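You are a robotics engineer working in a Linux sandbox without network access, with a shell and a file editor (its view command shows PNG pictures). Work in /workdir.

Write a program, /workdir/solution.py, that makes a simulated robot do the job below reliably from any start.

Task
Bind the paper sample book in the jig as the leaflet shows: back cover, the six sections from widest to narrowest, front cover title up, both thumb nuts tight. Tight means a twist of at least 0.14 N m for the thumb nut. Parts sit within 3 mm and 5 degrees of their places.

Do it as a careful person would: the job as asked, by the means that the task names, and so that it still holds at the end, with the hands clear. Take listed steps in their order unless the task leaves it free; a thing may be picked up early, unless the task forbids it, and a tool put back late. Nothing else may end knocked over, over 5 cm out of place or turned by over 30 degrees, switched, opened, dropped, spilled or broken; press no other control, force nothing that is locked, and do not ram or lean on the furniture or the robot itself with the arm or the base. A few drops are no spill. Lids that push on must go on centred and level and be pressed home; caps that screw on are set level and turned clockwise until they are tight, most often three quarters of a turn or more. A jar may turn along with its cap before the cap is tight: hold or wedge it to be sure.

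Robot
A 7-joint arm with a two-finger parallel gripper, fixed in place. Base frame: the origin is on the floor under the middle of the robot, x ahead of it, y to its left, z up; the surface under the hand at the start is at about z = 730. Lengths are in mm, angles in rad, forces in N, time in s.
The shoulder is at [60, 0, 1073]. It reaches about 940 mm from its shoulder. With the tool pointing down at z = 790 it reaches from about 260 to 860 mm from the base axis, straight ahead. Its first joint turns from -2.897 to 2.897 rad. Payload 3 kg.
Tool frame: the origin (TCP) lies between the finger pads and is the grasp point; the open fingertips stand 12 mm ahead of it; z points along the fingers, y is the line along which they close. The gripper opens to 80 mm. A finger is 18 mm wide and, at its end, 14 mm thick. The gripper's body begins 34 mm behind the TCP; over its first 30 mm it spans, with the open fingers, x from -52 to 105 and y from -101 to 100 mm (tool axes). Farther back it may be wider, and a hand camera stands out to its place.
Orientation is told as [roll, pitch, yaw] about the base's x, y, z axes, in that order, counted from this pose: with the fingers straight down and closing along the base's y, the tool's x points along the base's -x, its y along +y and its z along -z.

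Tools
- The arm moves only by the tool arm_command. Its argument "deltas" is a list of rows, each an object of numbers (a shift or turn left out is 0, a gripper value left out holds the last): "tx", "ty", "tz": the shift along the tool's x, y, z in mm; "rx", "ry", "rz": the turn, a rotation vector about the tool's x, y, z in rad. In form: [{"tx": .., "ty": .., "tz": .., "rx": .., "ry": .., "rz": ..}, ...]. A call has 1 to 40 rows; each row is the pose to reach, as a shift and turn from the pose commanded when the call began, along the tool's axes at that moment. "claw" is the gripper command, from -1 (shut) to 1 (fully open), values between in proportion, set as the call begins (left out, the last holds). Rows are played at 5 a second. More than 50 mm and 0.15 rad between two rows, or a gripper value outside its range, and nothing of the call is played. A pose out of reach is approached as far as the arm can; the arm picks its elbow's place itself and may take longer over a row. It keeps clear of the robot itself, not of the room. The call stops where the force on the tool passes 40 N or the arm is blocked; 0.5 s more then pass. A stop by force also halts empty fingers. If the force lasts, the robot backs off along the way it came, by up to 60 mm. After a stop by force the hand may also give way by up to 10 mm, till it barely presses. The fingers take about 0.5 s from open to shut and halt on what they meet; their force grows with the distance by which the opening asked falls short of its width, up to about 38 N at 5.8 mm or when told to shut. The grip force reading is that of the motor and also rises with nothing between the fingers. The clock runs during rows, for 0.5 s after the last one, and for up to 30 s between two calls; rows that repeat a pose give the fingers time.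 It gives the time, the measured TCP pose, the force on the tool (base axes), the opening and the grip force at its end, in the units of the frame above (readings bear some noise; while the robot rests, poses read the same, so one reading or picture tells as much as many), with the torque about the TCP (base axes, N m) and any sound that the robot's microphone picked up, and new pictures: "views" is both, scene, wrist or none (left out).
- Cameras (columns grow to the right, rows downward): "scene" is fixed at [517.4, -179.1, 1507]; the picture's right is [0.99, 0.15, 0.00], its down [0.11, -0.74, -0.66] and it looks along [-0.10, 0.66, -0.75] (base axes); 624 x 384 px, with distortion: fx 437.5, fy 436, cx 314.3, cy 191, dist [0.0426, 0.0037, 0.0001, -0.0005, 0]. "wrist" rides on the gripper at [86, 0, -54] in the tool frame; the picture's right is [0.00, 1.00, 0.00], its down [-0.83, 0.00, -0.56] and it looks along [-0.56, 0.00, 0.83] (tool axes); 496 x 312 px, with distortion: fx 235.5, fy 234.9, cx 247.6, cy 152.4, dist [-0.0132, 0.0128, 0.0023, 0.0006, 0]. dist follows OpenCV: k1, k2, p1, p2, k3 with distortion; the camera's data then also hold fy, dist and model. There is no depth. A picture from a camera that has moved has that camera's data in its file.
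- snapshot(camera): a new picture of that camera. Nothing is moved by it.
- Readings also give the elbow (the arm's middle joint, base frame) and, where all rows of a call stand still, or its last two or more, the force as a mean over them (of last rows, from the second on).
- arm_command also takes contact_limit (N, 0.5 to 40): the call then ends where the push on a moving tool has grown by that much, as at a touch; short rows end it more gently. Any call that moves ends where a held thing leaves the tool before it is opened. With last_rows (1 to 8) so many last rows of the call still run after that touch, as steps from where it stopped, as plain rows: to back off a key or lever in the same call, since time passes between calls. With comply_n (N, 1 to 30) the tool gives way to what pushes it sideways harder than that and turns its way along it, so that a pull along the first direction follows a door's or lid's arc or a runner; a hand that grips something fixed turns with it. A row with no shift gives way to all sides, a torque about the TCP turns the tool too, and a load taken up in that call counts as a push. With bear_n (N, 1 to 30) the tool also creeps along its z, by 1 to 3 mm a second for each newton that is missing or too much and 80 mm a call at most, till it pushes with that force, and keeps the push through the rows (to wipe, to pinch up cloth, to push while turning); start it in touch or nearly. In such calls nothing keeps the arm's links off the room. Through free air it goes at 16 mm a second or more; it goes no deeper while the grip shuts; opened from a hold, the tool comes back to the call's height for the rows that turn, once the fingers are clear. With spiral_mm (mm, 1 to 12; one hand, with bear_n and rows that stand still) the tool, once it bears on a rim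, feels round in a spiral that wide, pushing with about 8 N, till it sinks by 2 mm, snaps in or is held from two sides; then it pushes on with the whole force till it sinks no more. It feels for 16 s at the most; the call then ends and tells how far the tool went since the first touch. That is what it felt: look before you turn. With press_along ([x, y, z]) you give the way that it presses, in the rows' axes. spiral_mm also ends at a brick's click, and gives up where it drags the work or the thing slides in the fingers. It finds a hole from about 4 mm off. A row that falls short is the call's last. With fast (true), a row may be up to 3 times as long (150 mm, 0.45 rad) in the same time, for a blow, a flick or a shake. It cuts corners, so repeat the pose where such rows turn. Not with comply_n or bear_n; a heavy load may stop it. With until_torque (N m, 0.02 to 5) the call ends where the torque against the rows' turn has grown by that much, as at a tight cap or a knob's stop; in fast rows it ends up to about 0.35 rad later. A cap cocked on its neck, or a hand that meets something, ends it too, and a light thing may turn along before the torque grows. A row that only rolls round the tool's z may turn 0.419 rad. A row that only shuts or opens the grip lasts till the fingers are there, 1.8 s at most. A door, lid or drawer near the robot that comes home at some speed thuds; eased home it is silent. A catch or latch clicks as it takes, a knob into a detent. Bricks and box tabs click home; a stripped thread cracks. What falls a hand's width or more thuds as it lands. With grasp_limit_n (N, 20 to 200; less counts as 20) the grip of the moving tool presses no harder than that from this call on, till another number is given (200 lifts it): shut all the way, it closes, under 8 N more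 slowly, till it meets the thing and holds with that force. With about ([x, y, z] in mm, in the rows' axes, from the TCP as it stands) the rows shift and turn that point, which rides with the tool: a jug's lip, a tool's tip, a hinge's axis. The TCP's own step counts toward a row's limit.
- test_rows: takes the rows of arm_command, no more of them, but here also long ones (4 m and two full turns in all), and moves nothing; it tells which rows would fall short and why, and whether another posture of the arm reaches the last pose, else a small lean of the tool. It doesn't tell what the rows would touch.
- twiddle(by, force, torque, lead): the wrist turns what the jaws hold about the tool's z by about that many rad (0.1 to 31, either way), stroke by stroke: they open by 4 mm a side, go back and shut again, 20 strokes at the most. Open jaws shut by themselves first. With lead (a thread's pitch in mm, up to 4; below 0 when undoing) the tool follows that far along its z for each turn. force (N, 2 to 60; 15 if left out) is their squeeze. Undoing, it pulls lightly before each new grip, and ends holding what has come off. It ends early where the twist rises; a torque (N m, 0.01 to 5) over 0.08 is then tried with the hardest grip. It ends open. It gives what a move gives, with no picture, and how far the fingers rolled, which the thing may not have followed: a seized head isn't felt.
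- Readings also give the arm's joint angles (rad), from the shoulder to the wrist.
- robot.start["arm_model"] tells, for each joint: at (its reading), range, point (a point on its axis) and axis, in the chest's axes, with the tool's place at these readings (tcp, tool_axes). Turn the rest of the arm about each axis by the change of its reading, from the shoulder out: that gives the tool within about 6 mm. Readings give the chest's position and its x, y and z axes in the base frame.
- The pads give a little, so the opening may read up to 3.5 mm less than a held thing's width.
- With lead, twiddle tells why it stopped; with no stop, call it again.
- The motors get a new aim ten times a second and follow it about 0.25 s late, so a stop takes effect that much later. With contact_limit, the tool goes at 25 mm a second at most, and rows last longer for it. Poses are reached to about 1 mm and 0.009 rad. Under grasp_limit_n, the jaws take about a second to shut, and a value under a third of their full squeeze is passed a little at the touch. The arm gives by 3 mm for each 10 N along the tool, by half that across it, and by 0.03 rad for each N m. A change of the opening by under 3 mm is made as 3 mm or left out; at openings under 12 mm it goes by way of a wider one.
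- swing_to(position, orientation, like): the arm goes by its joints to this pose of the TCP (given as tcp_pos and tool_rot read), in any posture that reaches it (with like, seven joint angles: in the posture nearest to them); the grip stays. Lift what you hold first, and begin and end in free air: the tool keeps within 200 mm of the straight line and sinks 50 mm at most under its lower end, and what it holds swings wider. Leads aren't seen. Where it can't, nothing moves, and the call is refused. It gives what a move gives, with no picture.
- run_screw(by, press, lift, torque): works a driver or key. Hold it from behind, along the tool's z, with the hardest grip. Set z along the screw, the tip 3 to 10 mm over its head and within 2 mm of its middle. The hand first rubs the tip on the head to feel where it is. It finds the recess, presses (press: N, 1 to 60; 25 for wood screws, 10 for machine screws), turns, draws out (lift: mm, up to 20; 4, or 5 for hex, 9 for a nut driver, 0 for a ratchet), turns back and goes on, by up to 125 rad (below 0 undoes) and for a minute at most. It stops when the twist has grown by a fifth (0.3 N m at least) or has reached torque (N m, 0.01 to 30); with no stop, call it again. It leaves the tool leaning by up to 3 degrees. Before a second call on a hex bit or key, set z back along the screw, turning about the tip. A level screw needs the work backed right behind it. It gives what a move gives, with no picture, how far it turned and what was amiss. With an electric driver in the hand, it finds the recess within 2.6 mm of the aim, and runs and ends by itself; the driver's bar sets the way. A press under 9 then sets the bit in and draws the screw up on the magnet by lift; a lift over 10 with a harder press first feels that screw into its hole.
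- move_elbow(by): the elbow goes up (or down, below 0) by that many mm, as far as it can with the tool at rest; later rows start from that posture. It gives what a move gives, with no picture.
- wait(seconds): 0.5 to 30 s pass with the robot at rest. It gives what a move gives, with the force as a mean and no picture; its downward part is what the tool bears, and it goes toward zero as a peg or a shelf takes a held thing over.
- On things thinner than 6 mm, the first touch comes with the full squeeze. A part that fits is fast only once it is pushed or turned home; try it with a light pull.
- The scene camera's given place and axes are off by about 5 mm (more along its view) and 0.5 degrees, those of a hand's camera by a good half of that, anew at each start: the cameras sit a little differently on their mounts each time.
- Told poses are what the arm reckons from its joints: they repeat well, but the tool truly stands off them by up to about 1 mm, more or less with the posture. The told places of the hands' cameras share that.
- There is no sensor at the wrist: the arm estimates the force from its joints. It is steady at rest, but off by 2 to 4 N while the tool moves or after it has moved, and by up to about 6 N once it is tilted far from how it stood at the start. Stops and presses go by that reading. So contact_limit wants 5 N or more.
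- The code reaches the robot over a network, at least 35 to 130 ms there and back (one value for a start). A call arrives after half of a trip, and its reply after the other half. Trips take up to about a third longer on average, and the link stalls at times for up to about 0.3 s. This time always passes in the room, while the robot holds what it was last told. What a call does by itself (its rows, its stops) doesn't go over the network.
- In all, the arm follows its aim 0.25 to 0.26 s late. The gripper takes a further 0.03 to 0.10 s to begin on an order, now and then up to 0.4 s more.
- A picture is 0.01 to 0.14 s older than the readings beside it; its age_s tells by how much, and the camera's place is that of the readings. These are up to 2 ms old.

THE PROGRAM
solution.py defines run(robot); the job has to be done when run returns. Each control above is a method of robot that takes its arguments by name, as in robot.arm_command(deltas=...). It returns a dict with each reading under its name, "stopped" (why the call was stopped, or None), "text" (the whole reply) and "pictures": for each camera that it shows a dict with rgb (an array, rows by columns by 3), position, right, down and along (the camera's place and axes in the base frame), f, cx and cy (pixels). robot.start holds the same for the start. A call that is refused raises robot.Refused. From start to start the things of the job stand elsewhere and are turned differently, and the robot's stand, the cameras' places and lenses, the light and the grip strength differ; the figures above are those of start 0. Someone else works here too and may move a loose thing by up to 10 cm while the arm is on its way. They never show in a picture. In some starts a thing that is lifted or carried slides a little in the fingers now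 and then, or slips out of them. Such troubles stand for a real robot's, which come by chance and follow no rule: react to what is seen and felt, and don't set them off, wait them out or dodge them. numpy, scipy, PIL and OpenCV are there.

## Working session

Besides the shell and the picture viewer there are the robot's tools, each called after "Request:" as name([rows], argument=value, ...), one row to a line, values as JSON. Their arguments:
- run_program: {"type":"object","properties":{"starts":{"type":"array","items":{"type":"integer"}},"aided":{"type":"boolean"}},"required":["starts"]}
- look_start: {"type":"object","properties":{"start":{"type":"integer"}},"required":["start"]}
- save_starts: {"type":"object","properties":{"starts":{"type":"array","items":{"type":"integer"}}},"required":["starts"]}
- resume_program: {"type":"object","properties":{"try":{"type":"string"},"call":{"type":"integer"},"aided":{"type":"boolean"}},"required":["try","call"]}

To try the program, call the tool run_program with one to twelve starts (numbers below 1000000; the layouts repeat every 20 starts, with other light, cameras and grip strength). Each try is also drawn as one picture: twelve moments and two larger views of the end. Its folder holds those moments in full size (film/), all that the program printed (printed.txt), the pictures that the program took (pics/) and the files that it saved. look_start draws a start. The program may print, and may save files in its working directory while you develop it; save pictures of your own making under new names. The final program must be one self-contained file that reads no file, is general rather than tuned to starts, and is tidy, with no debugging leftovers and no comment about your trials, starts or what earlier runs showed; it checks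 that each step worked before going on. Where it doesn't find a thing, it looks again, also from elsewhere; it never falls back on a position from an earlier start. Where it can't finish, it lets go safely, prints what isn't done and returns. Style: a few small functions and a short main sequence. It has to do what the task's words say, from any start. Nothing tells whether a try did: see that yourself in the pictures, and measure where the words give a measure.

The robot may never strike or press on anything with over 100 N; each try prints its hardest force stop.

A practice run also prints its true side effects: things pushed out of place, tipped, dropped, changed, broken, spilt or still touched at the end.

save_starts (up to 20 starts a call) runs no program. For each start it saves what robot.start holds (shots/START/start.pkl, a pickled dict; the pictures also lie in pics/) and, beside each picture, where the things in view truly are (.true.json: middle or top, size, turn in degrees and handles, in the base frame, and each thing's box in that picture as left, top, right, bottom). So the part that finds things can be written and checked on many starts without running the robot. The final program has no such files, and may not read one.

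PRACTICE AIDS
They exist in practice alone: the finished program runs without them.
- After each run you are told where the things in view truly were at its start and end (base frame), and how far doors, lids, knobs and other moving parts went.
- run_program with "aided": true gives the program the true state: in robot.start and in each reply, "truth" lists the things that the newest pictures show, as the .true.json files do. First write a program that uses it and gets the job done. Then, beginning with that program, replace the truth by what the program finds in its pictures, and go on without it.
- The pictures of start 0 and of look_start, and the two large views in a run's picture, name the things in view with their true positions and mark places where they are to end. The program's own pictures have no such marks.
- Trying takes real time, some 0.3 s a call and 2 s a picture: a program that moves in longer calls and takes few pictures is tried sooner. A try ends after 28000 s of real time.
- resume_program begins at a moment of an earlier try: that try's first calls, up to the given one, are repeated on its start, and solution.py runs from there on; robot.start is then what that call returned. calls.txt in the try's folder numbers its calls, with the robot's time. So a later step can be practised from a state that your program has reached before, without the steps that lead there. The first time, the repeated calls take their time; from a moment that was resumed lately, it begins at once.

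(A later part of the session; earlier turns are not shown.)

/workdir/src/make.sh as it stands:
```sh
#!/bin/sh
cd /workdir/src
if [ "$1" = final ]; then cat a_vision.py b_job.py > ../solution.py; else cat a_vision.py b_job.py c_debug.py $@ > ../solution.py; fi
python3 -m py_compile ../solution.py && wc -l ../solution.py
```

Request:
run_program(starts=[313,315,317,318,319,320,322,327,329,333,342,347], aided=true)

```text
start 313: the program ran to its end; ended at 1041 s after 583 calls; force stops 0; side effects: none; picture: runs/026_start313/film.png
truly, at the start (base frame, mm): binding jig middle [374.0, 544.0, 739.0], turned 38.0 degrees; back cover middle [74.0, 647.0, 775.0], turned -55.0 degrees; blue paper section middle [579.0, 361.0, 752.0], turned -38.0 degrees; green paper section middle [267.0, 782.0, 752.0], turned -55.0 degrees; yellow paper section middle [144.0, 696.0, 752.0], turned -55.0 degrees; orange paper section middle [490.0, 246.0, 752.0], turned -38.0 degrees; pink paper section middle [628.0, 425.0, 752.0], turned -38.0 degrees; red paper section middle [204.0, 739.0, 752.0], turned -55.0 degrees; front cover middle [533.0, 301.0, 751.0], turned -38.0 degrees; thumb nut middle [208.0, 624.0, 745.0], turned -55.0 degrees; thumb nut middle [470.0, 378.0, 745.0], turned -38.0 degrees; left paper board middle [181.0, 697.0, 739.0], turned -55.0 degrees
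truly, at the end (base frame, mm): binding jig middle [374.0, 544.0, 739.0], turned 38.0 degrees; back cover middle [374.0, 544.0, 770.0], turned 37.0 degrees; blue paper section middle [373.0, 544.0, 751.0], turned 38.0 degrees; green paper section middle [372.0, 547.0, 757.0], turned 38.0 degrees; yellow paper section middle [371.0, 548.0, 763.0], turned 37.0 degrees; orange paper section middle [370.0, 549.0, 769.0], turned 37.0 degrees; pink paper section middle [369.0, 551.0, 775.0], turned 37.0 degrees; red paper section middle [367.0, 553.0, 781.0], turned 37.0 degrees; front cover middle [366.0, 554.0, 786.0], turned 37.0 degrees; thumb nut middle [394.0, 584.0, 794.0], turned 26.0 degrees; thumb nut middle [330.0, 535.0, 794.0], turned 85.0 degrees; right paper board middle [543.0, 347.0, 739.0], turned -38.0 degrees; sample book leaflet middle [518.0, 774.0, 863.0], turned -45.0 degrees; left paper board middle [181.0, 697.0, 739.0], turned -55.0 degrees
The book is bound.

start 315: the program ran to its end; ended at 1073 s after 573 calls; force stops 0; side effects: none; picture: runs/026_start315/film.png
truly, at the start (base frame, mm): binding jig middle [386.0, 553.0, 739.0], turned -164.0 degrees; back cover middle [121.0, 675.0, 775.0], turned -59.0 degrees; blue paper section middle [578.0, 417.0, 752.0], turned -40.0 degrees; green paper section middle [322.0, 796.0, 752.0], turned -59.0 degrees; yellow paper section middle [194.0, 719.0, 752.0], turned -59.0 degrees; orange paper section middle [484.0, 305.0, 752.0], turned -40.0 degrees; pink paper section middle [629.0, 478.0, 752.0], turned -40.0 degrees; red paper section middle [257.0, 757.0, 752.0], turned -59.0 degrees; front cover middle [529.0, 359.0, 751.0], turned -40.0 degrees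; thumb nut middle [253.0, 642.0, 745.0], turned -59.0 degrees; thumb nut middle [472.0, 460.0, 745.0], turned -147.0 degrees
truly, at the end (base frame, mm): binding jig middle [386.0, 553.0, 739.0], turned -164.0 degrees; back cover middle [386.0, 553.0, 770.0], turned 16.0 degrees; blue paper section middle [386.0, 553.0, 751.0], turned 16.0 degrees; green paper section middle [386.0, 556.0, 757.0], turned 16.0 degrees; yellow paper section middle [385.0, 557.0, 763.0], turned 16.0 degrees; orange paper section middle [385.0, 559.0, 769.0], turned 16.0 degrees; pink paper section middle [384.0, 562.0, 775.0], turned 16.0 degrees; red paper section middle [383.0, 563.0, 781.0], turned 16.0 degrees; front cover middle [383.0, 565.0, 786.0], turned 16.0 degrees; thumb nut middle [419.0, 583.0, 794.0], turned 13.0 degrees; thumb nut middle [342.0, 561.0, 794.0], turned -87.0 degrees; right paper board middle [541.0, 404.0, 739.0], turned -40.0 degrees; left paper board middle [231.0, 718.0, 739.0], turned -59.0 degrees; sample book leaflet middle [585.0, 767.0, 863.0], turned -44.0 degrees
The book is bound.

start 317: the program ran to its end; ended at 1127 s after 608 calls; force stops 0; side effects: none; picture: runs/026_start317/film.png
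truly, at the start (base frame, mm): binding jig middle [367.0, 439.0, 739.0], turned -168.0 degrees; back cover middle [131.0, 518.0, 775.0], turned -44.0 degrees; blue paper section middle [583.0, 272.0, 752.0], turned -63.0 degrees; green paper section middle [295.0, 686.0, 752.0], turned -44.0 degrees; yellow paper section middle [190.0, 579.0, 752.0], turned -44.0 degrees; orange paper section middle [453.0, 206.0, 752.0], turned -63.0 degrees; pink paper section middle [654.0, 309.0, 752.0], turned -63.0 degrees; red paper section middle [242.0, 632.0, 752.0], turned -44.0 degrees; front cover middle [515.0, 238.0, 751.0], turned -63.0 degrees; thumb nut middle [266.0, 520.0, 745.0], turned -44.0 degrees; thumb nut middle [491.0, 333.0, 745.0], turned -63.0 degrees; right paper board middle [543.0, 275.0, 739.0], turned -63.0 degrees; sample book leaflet middle [590.0, 633.0, 863.0], turned -45.0 degrees; left paper board middle [226.0, 587.0, 739.0], turned -44.0 degrees
truly, at the end (base frame, mm): binding jig middle [367.0, 439.0, 739.0], turned -168.0 degrees; back cover middle [367.0, 439.0, 770.0], turned 12.0 degrees; blue paper section middle [366.0, 439.0, 751.0], turned 12.0 degrees; green paper section middle [367.0, 441.0, 757.0], turned 12.0 degrees; yellow paper section middle [366.0, 444.0, 763.0], turned 12.0 degrees; orange paper section middle [366.0, 445.0, 769.0], turned 12.0 degrees; pink paper section middle [365.0, 447.0, 775.0], turned 12.0 degrees; red paper section middle [365.0, 449.0, 781.0], turned 12.0 degrees; front cover middle [364.0, 451.0, 786.0], turned 11.0 degrees; thumb nut middle [323.0, 450.0, 794.0], turned 9.0 degrees; thumb nut middle [402.0, 467.0, 794.0], turned 41.0 degrees; right paper board middle [543.0, 275.0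, 739.0], turned -63.0 degrees; left paper board middle [226.0, 587.0, 739.0], turned -44.0 degrees; sample book leaflet middle [590.0, 633.0, 863.0], turned -45.0 degrees
Setback: the red section slipped out of the fingers
Setback: the thumb nut can't be seen where it should be
The book is bound.

start 318: the program ran to its end; ended at 1107 s after 589 calls; force stops 0; side effects: none; picture: runs/026_start318/film.png
truly, at the start (base frame, mm): binding jig middle [296.0, 578.0, 739.0], turned -108.0 degrees; back cover middle [64.0, 680.0, 775.0], turned -46.0 degrees; blue paper section middle [500.0, 402.0, 752.0], turned -50.0 degrees; green paper section middle [232.0, 844.0, 752.0], turned -46.0 degrees; yellow paper section middle [125.0, 740.0, 752.0], turned -46.0 degrees; orange paper section middle [388.0, 309.0, 752.0], turned -50.0 degrees; pink paper section middle [562.0, 453.0, 752.0], turned -50.0 degrees; red paper section middle [178.0, 791.0, 752.0], turned -46.0 degrees; front cover middle [442.0, 353.0, 751.0], turned -50.0 degrees; thumb nut middle [199.0, 678.0, 745.0], turned -46.0 degrees; thumb nut middle [387.0, 433.0, 745.0], turned -25.0 degrees; right paper board middle [461.0, 396.0, 739.0], turned -50.0 degrees
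truly, at the end (base frame, mm): binding jig middle [296.0, 578.0, 739.0], turned -108.0 degrees; back cover middle [296.0, 577.0, 770.0], turned -109.0 degrees; blue paper section middle [297.0, 576.0, 751.0], turned -109.0 degrees; green paper section middle [298.0, 576.0, 757.0], turned -109.0 degrees; yellow paper section middle [300.0, 575.0, 763.0], turned -109.0 degrees; orange paper section middle [302.0, 575.0, 769.0], turned -109.0 degrees; pink paper section middle [304.0, 575.0, 775.0], turned -109.0 degrees; red paper section middle [306.0, 574.0, 781.0], turned -109.0 degrees; front cover middle [308.0, 573.0, 786.0], turned -108.0 degrees; thumb nut middle [302.0, 533.0, 794.0], turned -69.0 degrees; thumb nut middle [328.0, 609.0, 794.0], turned 52.0 degrees; left paper board middle [161.0, 747.0, 739.0], turned -46.0 degrees; sample book leaflet middle [520.0, 774.0, 863.0], turned -45.0 degrees; right paper board middle [455.0, 397.0, 739.0], turned -50.0 degrees
Setback: the back cover slipped out of the fingers
Setback: the fingers missed the thumb nut
The book is bound.

start 319: the program ran to its end; ended at 1042 s after 568 calls; force stops 0; side effects: none; picture: runs/026_start319/film.png
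truly, at the start (base frame, mm): binding jig middle [381.0, 537.0, 739.0], turned -121.0 degrees; back cover middle [108.0, 635.0, 775.0], turned -42.0 degrees; blue paper section middle [570.0, 372.0, 752.0], turned -55.0 degrees; green paper section middle [265.0, 810.0, 752.0], turned -42.0 degrees; yellow paper section middle [165.0, 698.0, 752.0], turned -42.0 degrees; orange paper section middle [450.0, 289.0, 752.0], turned -55.0 degrees; pink paper section middle [636.0, 418.0, 752.0], turned -55.0 degrees; red paper section middle [215.0, 753.0, 752.0], turned -42.0 degrees; front cover middle [507.0, 329.0, 751.0], turned -55.0 degrees; thumb nut middle [263.0, 644.0, 745.0], turned -142.0 degrees; thumb nut middle [471.0, 421.0, 745.0], turned -55.0 degrees; right paper board middle [530.0, 369.0, 739.0], turned -55.0 degrees; sample book leaflet middle [555.0, 739.0, 863.0], turned -45.0 degrees; left paper board middle [201.0, 708.0, 739.0], turned -42.0 degrees
truly, at the end (base frame, mm): binding jig middle [381.0, 538.0, 739.0], turned -121.0 degrees; back cover middle [381.0, 538.0, 770.0], turned -121.0 degrees; blue paper section middle [381.0, 538.0, 751.0], turned -121.0 degrees; green paper section middle [383.0, 537.0, 757.0], turned -121.0 degrees; yellow paper section middle [384.0, 535.0, 763.0], turned -121.0 degrees; orange paper section middle [386.0, 535.0, 769.0], turned -121.0 degrees; pink paper section middle [388.0, 533.0, 775.0], turned -121.0 degrees; red paper section middle [389.0, 532.0, 781.0], turned -121.0 degrees; front cover middle [391.0, 531.0, 786.0], turned -121.0 degrees; thumb nut middle [377.0, 493.0, 794.0], turned -139.0 degrees; thumb nut middle [419.0, 562.0, 794.0], turned -24.0 degrees; sample book leaflet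 middle [555.0, 739.0, 863.0], turned -45.0 degrees; left paper board middle [201.0, 708.0, 739.0], turned -42.0 degrees; right paper board middle [530.0, 369.0, 739.0], turned -55.0 degrees
The book is bound.

start 320: the program ran to its end; ended at 963 s after 525 calls; force stops 0; side effects: none; picture: runs/026_start320/film.png
truly, at the start (base frame, mm): binding jig middle [402.0, 504.0, 739.0], turned 128.0 degrees; back cover middle [134.0, 593.0, 775.0], turned -45.0 degrees; blue paper section middle [597.0, 322.0, 752.0], turned -39.0 degrees; green paper section middle [300.0, 759.0, 752.0], turned -45.0 degrees; yellow paper section middle [194.0, 653.0, 752.0], turned -45.0 degrees; orange paper section middle [505.0, 209.0, 752.0], turned -39.0 degrees; pink paper section middle [648.0, 384.0, 752.0], turned -39.0 degrees; red paper section middle [246.0, 706.0, 752.0], turned -45.0 degrees; front cover middle [549.0, 263.0, 751.0], turned -39.0 degrees; thumb nut middle [270.0, 593.0, 745.0], turned -45.0 degrees; thumb nut middle [489.0, 341.0, 745.0], turned -39.0 degrees; left paper board middle [230.0, 661.0, 739.0], turned -45.0 degrees
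truly, at the end (base frame, mm): binding jig middle [402.0, 504.0, 739.0], turned 128.0 degrees; back cover middle [402.0, 504.0, 770.0], turned -52.0 degrees; blue paper section middle [403.0, 504.0, 751.0], turned -53.0 degrees; green paper section middle [404.0, 505.0, 757.0], turned -53.0 degrees; yellow paper section middle [406.0, 507.0, 763.0], turned -53.0 degrees; orange paper section middle [407.0, 508.0, 769.0], turned -53.0 degrees; pink paper section middle [409.0, 510.0, 775.0], turned -53.0 degrees; red paper section middle [411.0, 510.0, 781.0], turned -53.0 degrees; front cover middle [412.0, 511.0, 786.0], turned -53.0 degrees; thumb nut middle [442.0, 485.0, 794.0], turned 2.0 degrees; thumb nut middle [394.0, 548.0, 794.0], turned 48.0 degrees; left paper board middle [230.0, 661.0, 739.0], turned -45.0 degrees; sample book leaflet middle [532.0, 739.0, 863.0], turned -47.0 degrees; right paper board middle [560.0, 309.0, 739.0], turned -39.0 degrees
The book is bound.

start 322: the program ran to its end; ended at 1087 s after 598 calls; force stops 0; side effects: none; picture: runs/026_start322/film.png
truly, at the start (base frame, mm): binding jig middle [495.0, 537.0, 739.0], turned -45.0 degrees; back cover middle [226.0, 655.0, 775.0], turned -54.0 degrees; blue paper section middle [692.0, 362.0, 752.0], turned -50.0 degrees; green paper section middle [417.0, 792.0, 752.0], turned -54.0 degrees; yellow paper section middle [295.0, 704.0, 752.0], turned -54.0 degrees; orange paper section middle [580.0, 268.0, 752.0], turned -50.0 degrees; pink paper section middle [754.0, 413.0, 752.0], turned -50.0 degrees; red paper section middle [355.0, 747.0, 752.0], turned -54.0 degrees; front cover middle [634.0, 313.0, 751.0], turned -50.0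 degrees; thumb nut middle [373.0, 633.0, 745.0], turned -85.0 degrees; thumb nut middle [589.0, 401.0, 745.0], turned -50.0 degrees; right paper board middle [654.0, 356.0, 739.0], turned -50.0 degrees
truly, at the end (base frame, mm): binding jig middle [495.0, 537.0, 739.0], turned -45.0 degrees; back cover middle [495.0, 537.0, 770.0], turned -45.0 degrees; blue paper section middle [496.0, 538.0, 751.0], turned -45.0 degrees; green paper section middle [497.0, 539.0, 757.0], turned -45.0 degrees; yellow paper section middle [498.0, 541.0, 763.0], turned -46.0 degrees; orange paper section middle [500.0, 542.0, 769.0], turned -46.0 degrees; pink paper section middle [501.0, 544.0, 775.0], turned -46.0 degrees; red paper section middle [502.0, 545.0, 781.0], turned -46.0 degrees; front cover middle [503.0, 547.0, 786.0], turned -46.0 degrees; thumb nut middle [537.0, 523.0, 794.0], turned -95.0 degrees; thumb nut middle [481.0, 580.0, 794.0], turned 35.0 degrees; left paper board middle [335.0, 710.0, 739.0], turned -53.0 degrees; right paper board middle [654.0, 356.0, 739.0], turned -50.0 degrees; sample book leaflet middle [696.0, 739.0, 863.0], turned -45.0 degrees
Setback: the thumb nut can't be seen where it should be
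Setback: the fingers missed the thumb nut
The book is bound.

start 327: the program ran to its end; ended at 2070 s after 1054 calls; force stops 0; side effects: sb nut right on the floor; picture: runs/026_start327/film.png
truly, at the start (base frame, mm): binding jig middle [495.0, 537.0, 739.0], turned -45.0 degrees; back cover middle [251.0, 623.0, 775.0], turned -37.0 degrees; blue paper section middle [694.0, 391.0, 752.0], turned -49.0 degrees; green paper section middle [391.0, 812.0, 752.0], turned -37.0 degrees; yellow paper section middle [302.0, 691.0, 752.0], turned -37.0 degrees; orange paper section middle [583.0, 295.0, 752.0], turned -49.0 degrees; pink paper section middle [754.0, 443.0, 752.0], turned -49.0 degrees; red paper section middle [346.0, 751.0, 752.0], turned -37.0 degrees; front cover middle [636.0, 341.0, 751.0], turned -49.0 degrees; thumb nut middle [386.0, 643.0, 745.0], turned -37.0 degrees; thumb nut middle [590.0, 428.0, 745.0], turned -49.0 degrees
truly, at the end (base frame, mm): binding jig middle [495.0, 537.0, 739.0], turned -45.0 degrees; back cover middle [495.0, 537.0, 770.0], turned -45.0 degrees; blue paper section middle [495.0, 538.0, 751.0], turned -46.0 degrees; green paper section middle [497.0, 539.0, 757.0], turned -46.0 degrees; yellow paper section middle [498.0, 541.0, 763.0], turned -45.0 degrees; orange paper section middle [500.0, 542.0, 769.0], turned -45.0 degrees; pink paper section middle [501.0, 543.0, 775.0], turned -45.0 degrees; red paper section middle [502.0, 545.0, 781.0], turned -46.0 degrees; front cover middle [504.0, 546.0, 786.0], turned -46.0 degrees; thumb nut middle [481.0, 580.0, 794.0], turned 22.0 degrees; left paper board middle [336.0, 704.0, 739.0], turned -37.0 degrees; sample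 book leaflet middle [696.0, 739.0, 863.0], turned -45.0 degrees; right paper board middle [655.0, 383.0, 739.0], turned -49.0 degrees
Setback: the thumb nut slipped out of the fingers
Setback: a place is out of reach
Setback: a place is out of reach
Setback: a place is out of reach
Setback: a place is out of reach
Setback: the thumb nut slipped out of the fingers
Setback: a place is out of reach
Stopped: the thumb nut can't be found. Not done: thumb nut.

start 329: the program ran to its end; ended at 1037 s after 583 calls; force stops 0; side effects: none; picture: runs/026_start329/film.png
truly, at the start (base frame, mm): binding jig middle [354.0, 608.0, 739.0], turned -45.0 degrees; back cover middle [89.0, 702.0, 775.0], turned -53.0 degrees; blue paper section middle [580.0, 426.0, 752.0], turned -32.0 degrees; green paper section middle [276.0, 845.0, 752.0], turned -53.0 degrees; yellow paper section middle [157.0, 754.0, 752.0], turned -53.0 degrees; orange paper section middle [502.0, 302.0, 752.0], turned -32.0 degrees; pink paper section middle [623.0, 493.0, 752.0], turned -32.0 degrees; red paper section middle [216.0, 799.0, 752.0], turned -53.0 degrees; front cover middle [539.0, 361.0, 751.0], turned -32.0 degrees; thumb nut middle [224.0, 684.0, 745.0], turned -53.0 degrees; thumb nut middle [470.0, 432.0, 745.0], turned -32.0 degrees; right paper board middle [545.0, 408.0, 739.0], turned -32.0 degrees
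truly, at the end (base frame, mm): binding jig middle [354.0, 608.0, 739.0], turned -45.0 degrees; back cover middle [354.0, 608.0, 770.0], turned -45.0 degrees; blue paper section middle [355.0, 608.0, 751.0], turned -46.0 degrees; green paper section middle [356.0, 610.0, 757.0], turned -46.0 degrees; yellow paper section middle [357.0, 611.0, 763.0], turned -46.0 degrees; orange paper section middle [359.0, 613.0, 769.0], turned -46.0 degrees; pink paper section middle [360.0, 614.0, 775.0], turned -46.0 degrees; red paper section middle [361.0, 615.0, 781.0], turned -46.0 degrees; front cover middle [363.0, 617.0, 786.0], turned -46.0 degrees; thumb nut middle [396.0, 593.0, 794.0], turned -12.0 degrees; thumb nut middle [340.0, 651.0, 794.0], turned 48.0 degrees; left paper board middle [193.0, 756.0, 739.0], turned -53.0 degrees; sample book leaflet middle [628.0, 725.0, 863.0], turned -45.0 degrees; right paper board middle [545.0, 408.0, 739.0], turned -32.0 degrees
The book is bound.

start 333: the program ran to its end; ended at 1436 s after 802 calls; force stops 0; side effects: none; picture: runs/026_start333/film.png
truly, at the start (base frame, mm): binding jig middle [374.0, 544.0, 739.0], turned 38.0 degrees; back cover middle [74.0, 647.0, 775.0], turned -55.0 degrees; blue paper section middle [579.0, 361.0, 752.0], turned -38.0 degrees; green paper section middle [267.0, 782.0, 752.0], turned -55.0 degrees; yellow paper section middle [144.0, 696.0, 752.0], turned -55.0 degrees; orange paper section middle [490.0, 246.0, 752.0], turned -38.0 degrees; pink paper section middle [628.0, 425.0, 752.0], turned -38.0 degrees; red paper section middle [204.0, 739.0, 752.0], turned -55.0 degrees; front cover middle [533.0, 301.0, 751.0], turned -38.0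 degrees; thumb nut middle [208.0, 624.0, 745.0], turned -55.0 degrees; thumb nut middle [470.0, 378.0, 745.0], turned -38.0 degrees; left paper board middle [181.0, 697.0, 739.0], turned -55.0 degrees
truly, at the end (base frame, mm): binding jig middle [374.0, 543.0, 739.0], turned 38.0 degrees; back cover middle [374.0, 543.0, 770.0], turned -143.0 degrees; blue paper section middle [374.0, 543.0, 751.0], turned -143.0 degrees; green paper section middle [376.0, 541.0, 757.0], turned -143.0 degrees; yellow paper section middle [377.0, 539.0, 763.0], turned -143.0 degrees; orange paper section middle [379.0, 537.0, 769.0], turned -143.0 degrees; pink paper section middle [380.0, 536.0, 775.0], turned -143.0 degrees; red paper section middle [381.0, 535.0, 781.0], turned -143.0 degrees; front cover middle [382.0, 533.0, 786.0], turned -142.0 degrees; thumb nut middle [354.0, 503.0, 794.0], turned -78.0 degrees; thumb nut middle [418.0, 551.0, 794.0], turned -28.0 degrees; sample book leaflet middle [518.0, 774.0, 863.0], turned -45.0 degrees; left paper board middle [175.0, 704.0, 739.0], turned -54.0 degrees; right paper board middle [544.0, 347.0, 739.0], turned -38.0 degrees
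Setback: the back cover slipped out of the fingers
Setback: the fingers can't get down beside the back cover
Setback: the fingers can't get down beside the back cover
Setback: the yellow section slipped out of the fingers
Setback: the pink section slipped out of the fingers
The book is bound.

start 342: the program ran to its end; ended at 1173 s after 625 calls; force stops 0; side effects: none; picture: runs/026_start342/film.png
truly, at the start (base frame, mm): binding jig middle [495.0, 537.0, 739.0], turned -45.0 degrees; back cover middle [226.0, 655.0, 775.0], turned -54.0 degrees; blue paper section middle [692.0, 362.0, 752.0], turned -50.0 degrees; green paper section middle [417.0, 792.0, 752.0], turned -54.0 degrees; yellow paper section middle [295.0, 704.0, 752.0], turned -54.0 degrees; orange paper section middle [580.0, 268.0, 752.0], turned -50.0 degrees; pink paper section middle [754.0, 413.0, 752.0], turned -50.0 degrees; red paper section middle [355.0, 747.0, 752.0], turned -54.0 degrees; front cover middle [634.0, 313.0, 751.0], turned -50.0 degrees; thumb nut middle [373.0, 633.0, 745.0], turned -85.0 degrees; thumb nut middle [589.0, 401.0, 745.0], turned -50.0 degrees
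truly, at the end (base frame, mm): binding jig middle [495.0, 537.0, 739.0], turned -45.0 degrees; back cover middle [495.0, 537.0, 770.0], turned -45.0 degrees; blue paper section middle [495.0, 538.0, 751.0], turned -46.0 degrees; green paper section middle [497.0, 539.0, 757.0], turned -46.0 degrees; yellow paper section middle [499.0, 541.0, 763.0], turned -46.0 degrees; orange paper section middle [500.0, 542.0, 769.0], turned -46.0 degrees; pink paper section middle [501.0, 544.0, 775.0], turned -46.0 degrees; red paper section middle [502.0, 546.0, 781.0], turned -46.0 degrees; front cover middle [504.0, 547.0, 786.0], turned -46.0 degrees; thumb nut middle [537.0, 523.0, 794.0], turned -67.0 degrees; thumb nut middle [481.0, 580.0, 794.0], turned 16.0 degrees; left paper board middle [336.0, 708.0, 739.0], turned -53.0 degrees; right paper board middle [653.0, 356.0, 739.0], turned -50.0 degrees; sample book leaflet middle [696.0, 739.0, 863.0], turned -45.0 degrees
Setback: the thumb nut can't be seen where it should be
The book is bound.

start 347: the program ran to its end; ended at 1111 s after 599 calls; force stops 0; side effects: none; picture: runs/026_start347/film.png
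truly, at the start (base frame, mm): binding jig middle [495.0, 537.0, 739.0], turned -45.0 degrees; back cover middle [251.0, 623.0, 775.0], turned -37.0 degrees; blue paper section middle [693.0, 391.0, 752.0], turned -49.0 degrees; green paper section middle [391.0, 812.0, 752.0], turned -37.0 degrees; yellow paper section middle [302.0, 691.0, 752.0], turned -37.0 degrees; orange paper section middle [583.0, 295.0, 752.0], turned -49.0 degrees; pink paper section middle [754.0, 443.0, 752.0], turned -49.0 degrees; red paper section middle [346.0, 751.0, 752.0], turned -37.0 degrees; front cover middle [636.0, 341.0, 751.0], turned -49.0 degrees; thumb nut middle [386.0, 643.0, 745.0], turned -37.0 degrees; thumb nut middle [590.0, 428.0, 745.0], turned -49.0 degrees
truly, at the end (base frame, mm): binding jig middle [495.0, 537.0, 739.0], turned -45.0 degrees; back cover middle [495.0, 537.0, 770.0], turned -45.0 degrees; blue paper section middle [496.0, 538.0, 751.0], turned -46.0 degrees; green paper section middle [497.0, 539.0, 757.0], turned -45.0 degrees; yellow paper section middle [498.0, 541.0, 763.0], turned -45.0 degrees; orange paper section middle [500.0, 542.0, 769.0], turned -45.0 degrees; pink paper section middle [501.0, 543.0, 775.0], turned -45.0 degrees; red paper section middle [502.0, 545.0, 781.0], turned -46.0 degrees; front cover middle [504.0, 546.0, 786.0], turned -46.0 degrees; thumb nut middle [537.0, 523.0, 794.0], turned -12.0 degrees; thumb nut middle [481.0, 580.0, 794.0], turned 9.0 degrees; left paper board middle [336.0, 704.0, 739.0], turned -37.0 degrees; right paper board middle [655.0, 384.0, 739.0], turned -49.0 degrees; sample book leaflet middle [696.0, 739.0, 863.0], turned -45.0 degrees
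The book is bound.
```

```bash
cd /workdir/src; ./make.sh final; cp a_vision.py old/a_026.py; cp b_job.py old/b_026.py; cd ../runs; grep -h "NIP" 026_start*/trace.txt | cut -d']' -f2 | grep -v landed | cut -c1-70 | paste - - - - | cut -c1-230
```

```text
1270 ../solution.py
 NIP before [(98.0, 794.0), 38.0	 NIP after 1 None [(87.0, 794.0), 38.0	 NIP after 2 28.8 [(85.0, 794.0), 38.0	 NIP result True
 NIP before [(40.0, 794.0), 38.0	 NIP after 1 None [(28.0, 794.0), 38.0	 NIP after 2 28.7 [(26.0, 794.0), 38.0	 NIP result True
 NIP before [(-60.0, 794.0), -164.0	 NIP after 1 None [(-78.0, 794.0), -164.0	 NIP after 2 40.0 [(-88.0, 794.0), -164.0	 NIP result True
 NIP before [(40.0, 794.0), -164.0	 NIP after 1 None [(21.0, 794.0), -164.0	 NIP after 2 39.9 [(13.0, 794.0), -164.0	 NIP result True
 NIP before [(31.0, 794.0), -168.0	 NIP after 1 None [(19.0, 794.0), -168.0	 NIP after 2 42.9 [(8.0, 794.0), -168.0	 NIP result True
 NIP before [(61.0, 794.0), -168.0	 NIP after 1 None [(52.0, 794.0), -168.0	 NIP after 2 42.8 [(41.0, 794.0), -168.0	 NIP result True
 NIP before [(85.0, 794.0), -108.0	 NIP after 1 None [(64.0, 794.0), -108.0	 NIP after 2 44.3 [(52.0, 794.0), -108.0	 NIP result True
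 NIP before [(-39.0, 794.0), -108.0	 NIP after 1 None [(-56.0, 794.0), -108.0	 NIP after 2 44.2 [(-69.0, 794.0), -108.0	 NIP result True
 NIP before [(-15.0, 794.0), -121.0	 NIP after 1 None [(-23.0, 794.0), -121.0	 NIP after 2 26.2 [(-24.0, 794.0), -121.0	 NIP result True
 NIP before [(-135.0, 794.0), -121.0	 NIP after 1 None [(-138.0, 794.0), -121.0	 NIP after 2 25.6 [(-139.0, 794.0), -121.0	 NIP result True
 NIP before [(54.0, 794.0), 128.0	 NIP after 1 None [(49.0, 794.0), 128.0	 NIP after 2 23.7 [(48.0, 794.0), 128.0	 NIP result True
 NIP before [(5.0, 794.0), 128.0	 NIP after 1 None [(3.0, 794.0), 128.0	 NIP after 2 23.1 [(2.0, 794.0), 128.0	 NIP result True
 NIP before [(38.0, 794.0), -45.0	 NIP after 1 None [(36.0, 794.0), -45.0	 NIP after 2 21.2 [(35.0, 794.0), -45.0	 NIP result True
 NIP before [(-92.0, 794.0), -45.0	 NIP after 1 None [(-94.0, 794.0), -45.0	 NIP after 2 21.5 [(-95.0, 794.0), -45.0	 NIP result True
 NIP before [(28.0, 794.0), -45.0	 NIP after 1 None [(23.0, 794.0), -45.0	 NIP after 2 22.6 [(22.0, 794.0), -45.0	 NIP result True
 NIP before [(58.0, 794.0), -45.0	 NIP after 1 None [(50.0, 794.0), -45.0	 NIP after 2 26.3 [(48.0, 794.0), -45.0	 NIP result True
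 NIP before [(0.0, 794.0), -45.0	 NIP after 1 None [(-11.0, 794.0), -45.0	 NIP after 2 26.0 [(-12.0, 794.0), -45.0	 NIP result True
 NIP before [(2.0, 794.0), 38.0	 NIP after 1 None [(-19.0, 794.0), 38.0	 NIP after 2 40.8 [(-28.0, 794.0), 38.0	 NIP result True
 NIP before [(-49.0, 794.0), 38.0	 NIP after 1 None [(-65.0, 794.0), 38.0	 NIP after 2 40.8 [(-78.0, 794.0), 38.0	 NIP result True
 NIP before [(34.0, 794.0), -45.0	 NIP after 1 None [(18.0, 794.0), -45.0	 NIP after 2 39.3 [(16.0, 794.0), -45.0	 NIP result True
 NIP before [(-47.0, 794.0), -45.0	 NIP after 1 None [(-66.0, 794.0), -45.0	 NIP after 2 39.0 [(-67.0, 794.0), -45.0	 NIP result True
 NIP before [(38.0, 794.0), -45.0	 NIP after 1 None [(20.0, 794.0), -45.0	 NIP after 2 44.2 [(9.0, 794.0), -45.0	 NIP result True
 NIP before [(14.0, 794.0), -45.0	 NIP after 1 None [(1.0, 794.0), -45.0	 NIP after 2 44.3 [(-12.0, 794.0), -45.0	 NIP result True
```

```bash
cd /workdir/runs; n=$(grep -n "fasten 40" 026_start327/trace.txt | head -1 | cut -d: -f1); sed -n "$n,\$p" 026_start327/trace.txt | grep -v "recognise.*False" | cut -c1-190 | head -150
```

```text
[833 1557s 81.1m] fasten 40.0
[833 1557s 81.1m] take thumb nut
[833 1557s 81.1m] find thumb nut
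[834 1559s 81.2m] ELBOW [0.482, 0.696, 0.482, 1.745, -0.426, 0.806, -1.185] -> [0.592, 0.663, 0.353, 1.752, -0.309, 0.782, -1.255] [256.0, 165.9, 1274.0]
[840 1566s 81.5m] look_around
[853 1601s 82.8m] ELBOW [0.124, 0.805, 0.635, 1.71, -0.611, 0.834, -2.779] -> [0.332, 0.719, 0.387, 1.73, -0.363, 0.763, -2.916] [301.2, 115.8, 1259.9]
[859 1610s 83.2m]   recognise thumb nut 1  2 0.57 [360.01 705.85 733.83 r0.00 p-0.00 y-125.35]
[859 1610s 83.3m] look_around
[871 1636s 84.2m] overview 0.1
[874 1651s 84.7m]   -> overview 0.1 [626.84 670.32 730.00 r0.00 p0.00 y-44.51]
[880 1657s 84.9m] look_around
[893 1685s 85.9m] ELBOW [0.557, 1.035, 0.586, 1.241, -0.586, 1.031, -2.876] -> [0.759, 0.956, 0.272, 1.255, -0.267, 0.963, -3.016] [265.1, 225.0, 1190.0]
[899 1696s 86.3m] look_around
[903 1708s 86.8m] ELBOW [1.279, 0.822, -0.569, 1.635, 0.552, 0.85, 1.243] -> [1.033, 0.74, -0.274, 1.655, 0.258, 0.782, 1.403] [217.9, 222.1, 1252.8]
[913 1751s 88.4m] ELBOW [0.284, 0.808, 0.609, 1.684, -0.59, 0.838, -2.798] -> [0.546, 0.716, 0.297, 1.705, -0.281, 0.759, -2.972] [275.0, 158.9, 1260.0]
[919 1760s 88.8m] look_around
[937 1803s 90.4m] look_around
[949 1824s 91.6m] overview 0.3
[950 1838s 92.2m] ELBOW [0.485, 0.785, 0.473, 1.648, -0.457, 0.826, -2.878] -> [0.572, 0.757, 0.368, 1.655, -0.354, 0.801, -2.936] [273.1, 173.0, 1250.1]
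[956 1849s 92.7m]   -> overview 0.3 [626.84 670.32 730.00 r0.00 p0.00 y-44.51]
[956 1849s 92.7m] overview -0.2
[962 1857s 93.1m]   -> overview -0.2 [626.84 670.32 730.00 r0.00 p0.00 y-44.51]
[962 1857s 93.1m] overview 0.1
[968 1870s 93.6m]   -> overview 0.1 [626.84 670.32 730.00 r0.00 p0.00 y-44.51]
[974 1879s 94.1m]   recognise thumb nut 1  2 0.61 [323.93 361.85 742.07 r-0.00 p-0.00 y-136.31]
[974 1879s 94.1m]   recognise thumb nut 3  2 0.56 [321.67 362.86 741.19 r0.00 p0.00 y-0.48]
[974 1879s 94.1m] look_around
[986 1909s 95.4m] overview 0.1
[995 1927s 96.3m]   -> overview 0.1 [626.84 670.32 730.00 r0.00 p0.00 y-44.51]
[1001 1935s 96.7m] look_around
[1011 1952s 97.4m] ELBOW [0.553, 1.101, 0.661, 1.159, -0.665, 1.086, -1.276] -> [0.906, 0.974, 0.082, 1.19, -0.077, 0.977, -1.52] [243.9, 246.0, 1183.0]
[1020 1972s 98.3m] look_around
[1024 1983s 98.7m] ELBOW [1.196, 0.794, -0.483, 1.635, 0.469, 0.827, 1.283] -> [0.822, 0.721, -0.045, 1.655, 0.044, 0.764, 1.527] [246.9, 196.2, 1256.2]
[1031 1994s 99.2m] ELBOW [0.367, 0.81, 0.525, 1.63, -0.508, 0.841, -1.262] -> [0.637, 0.735, 0.202, 1.648, -0.19, 0.778, -1.442] [269.1, 175.2, 1253.0]
[1035 2027s 100.8m] ELBOW [0.372, 0.77, 0.487, 1.682, -0.466, 0.806, -2.871] -> [0.471, 0.738, 0.372, 1.689, -0.351, 0.782, -2.936] [287.1, 149.1, 1254.9]
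[1041 2036s 101.1m] look_around
[1053 2055s 102.1m] let_go
```

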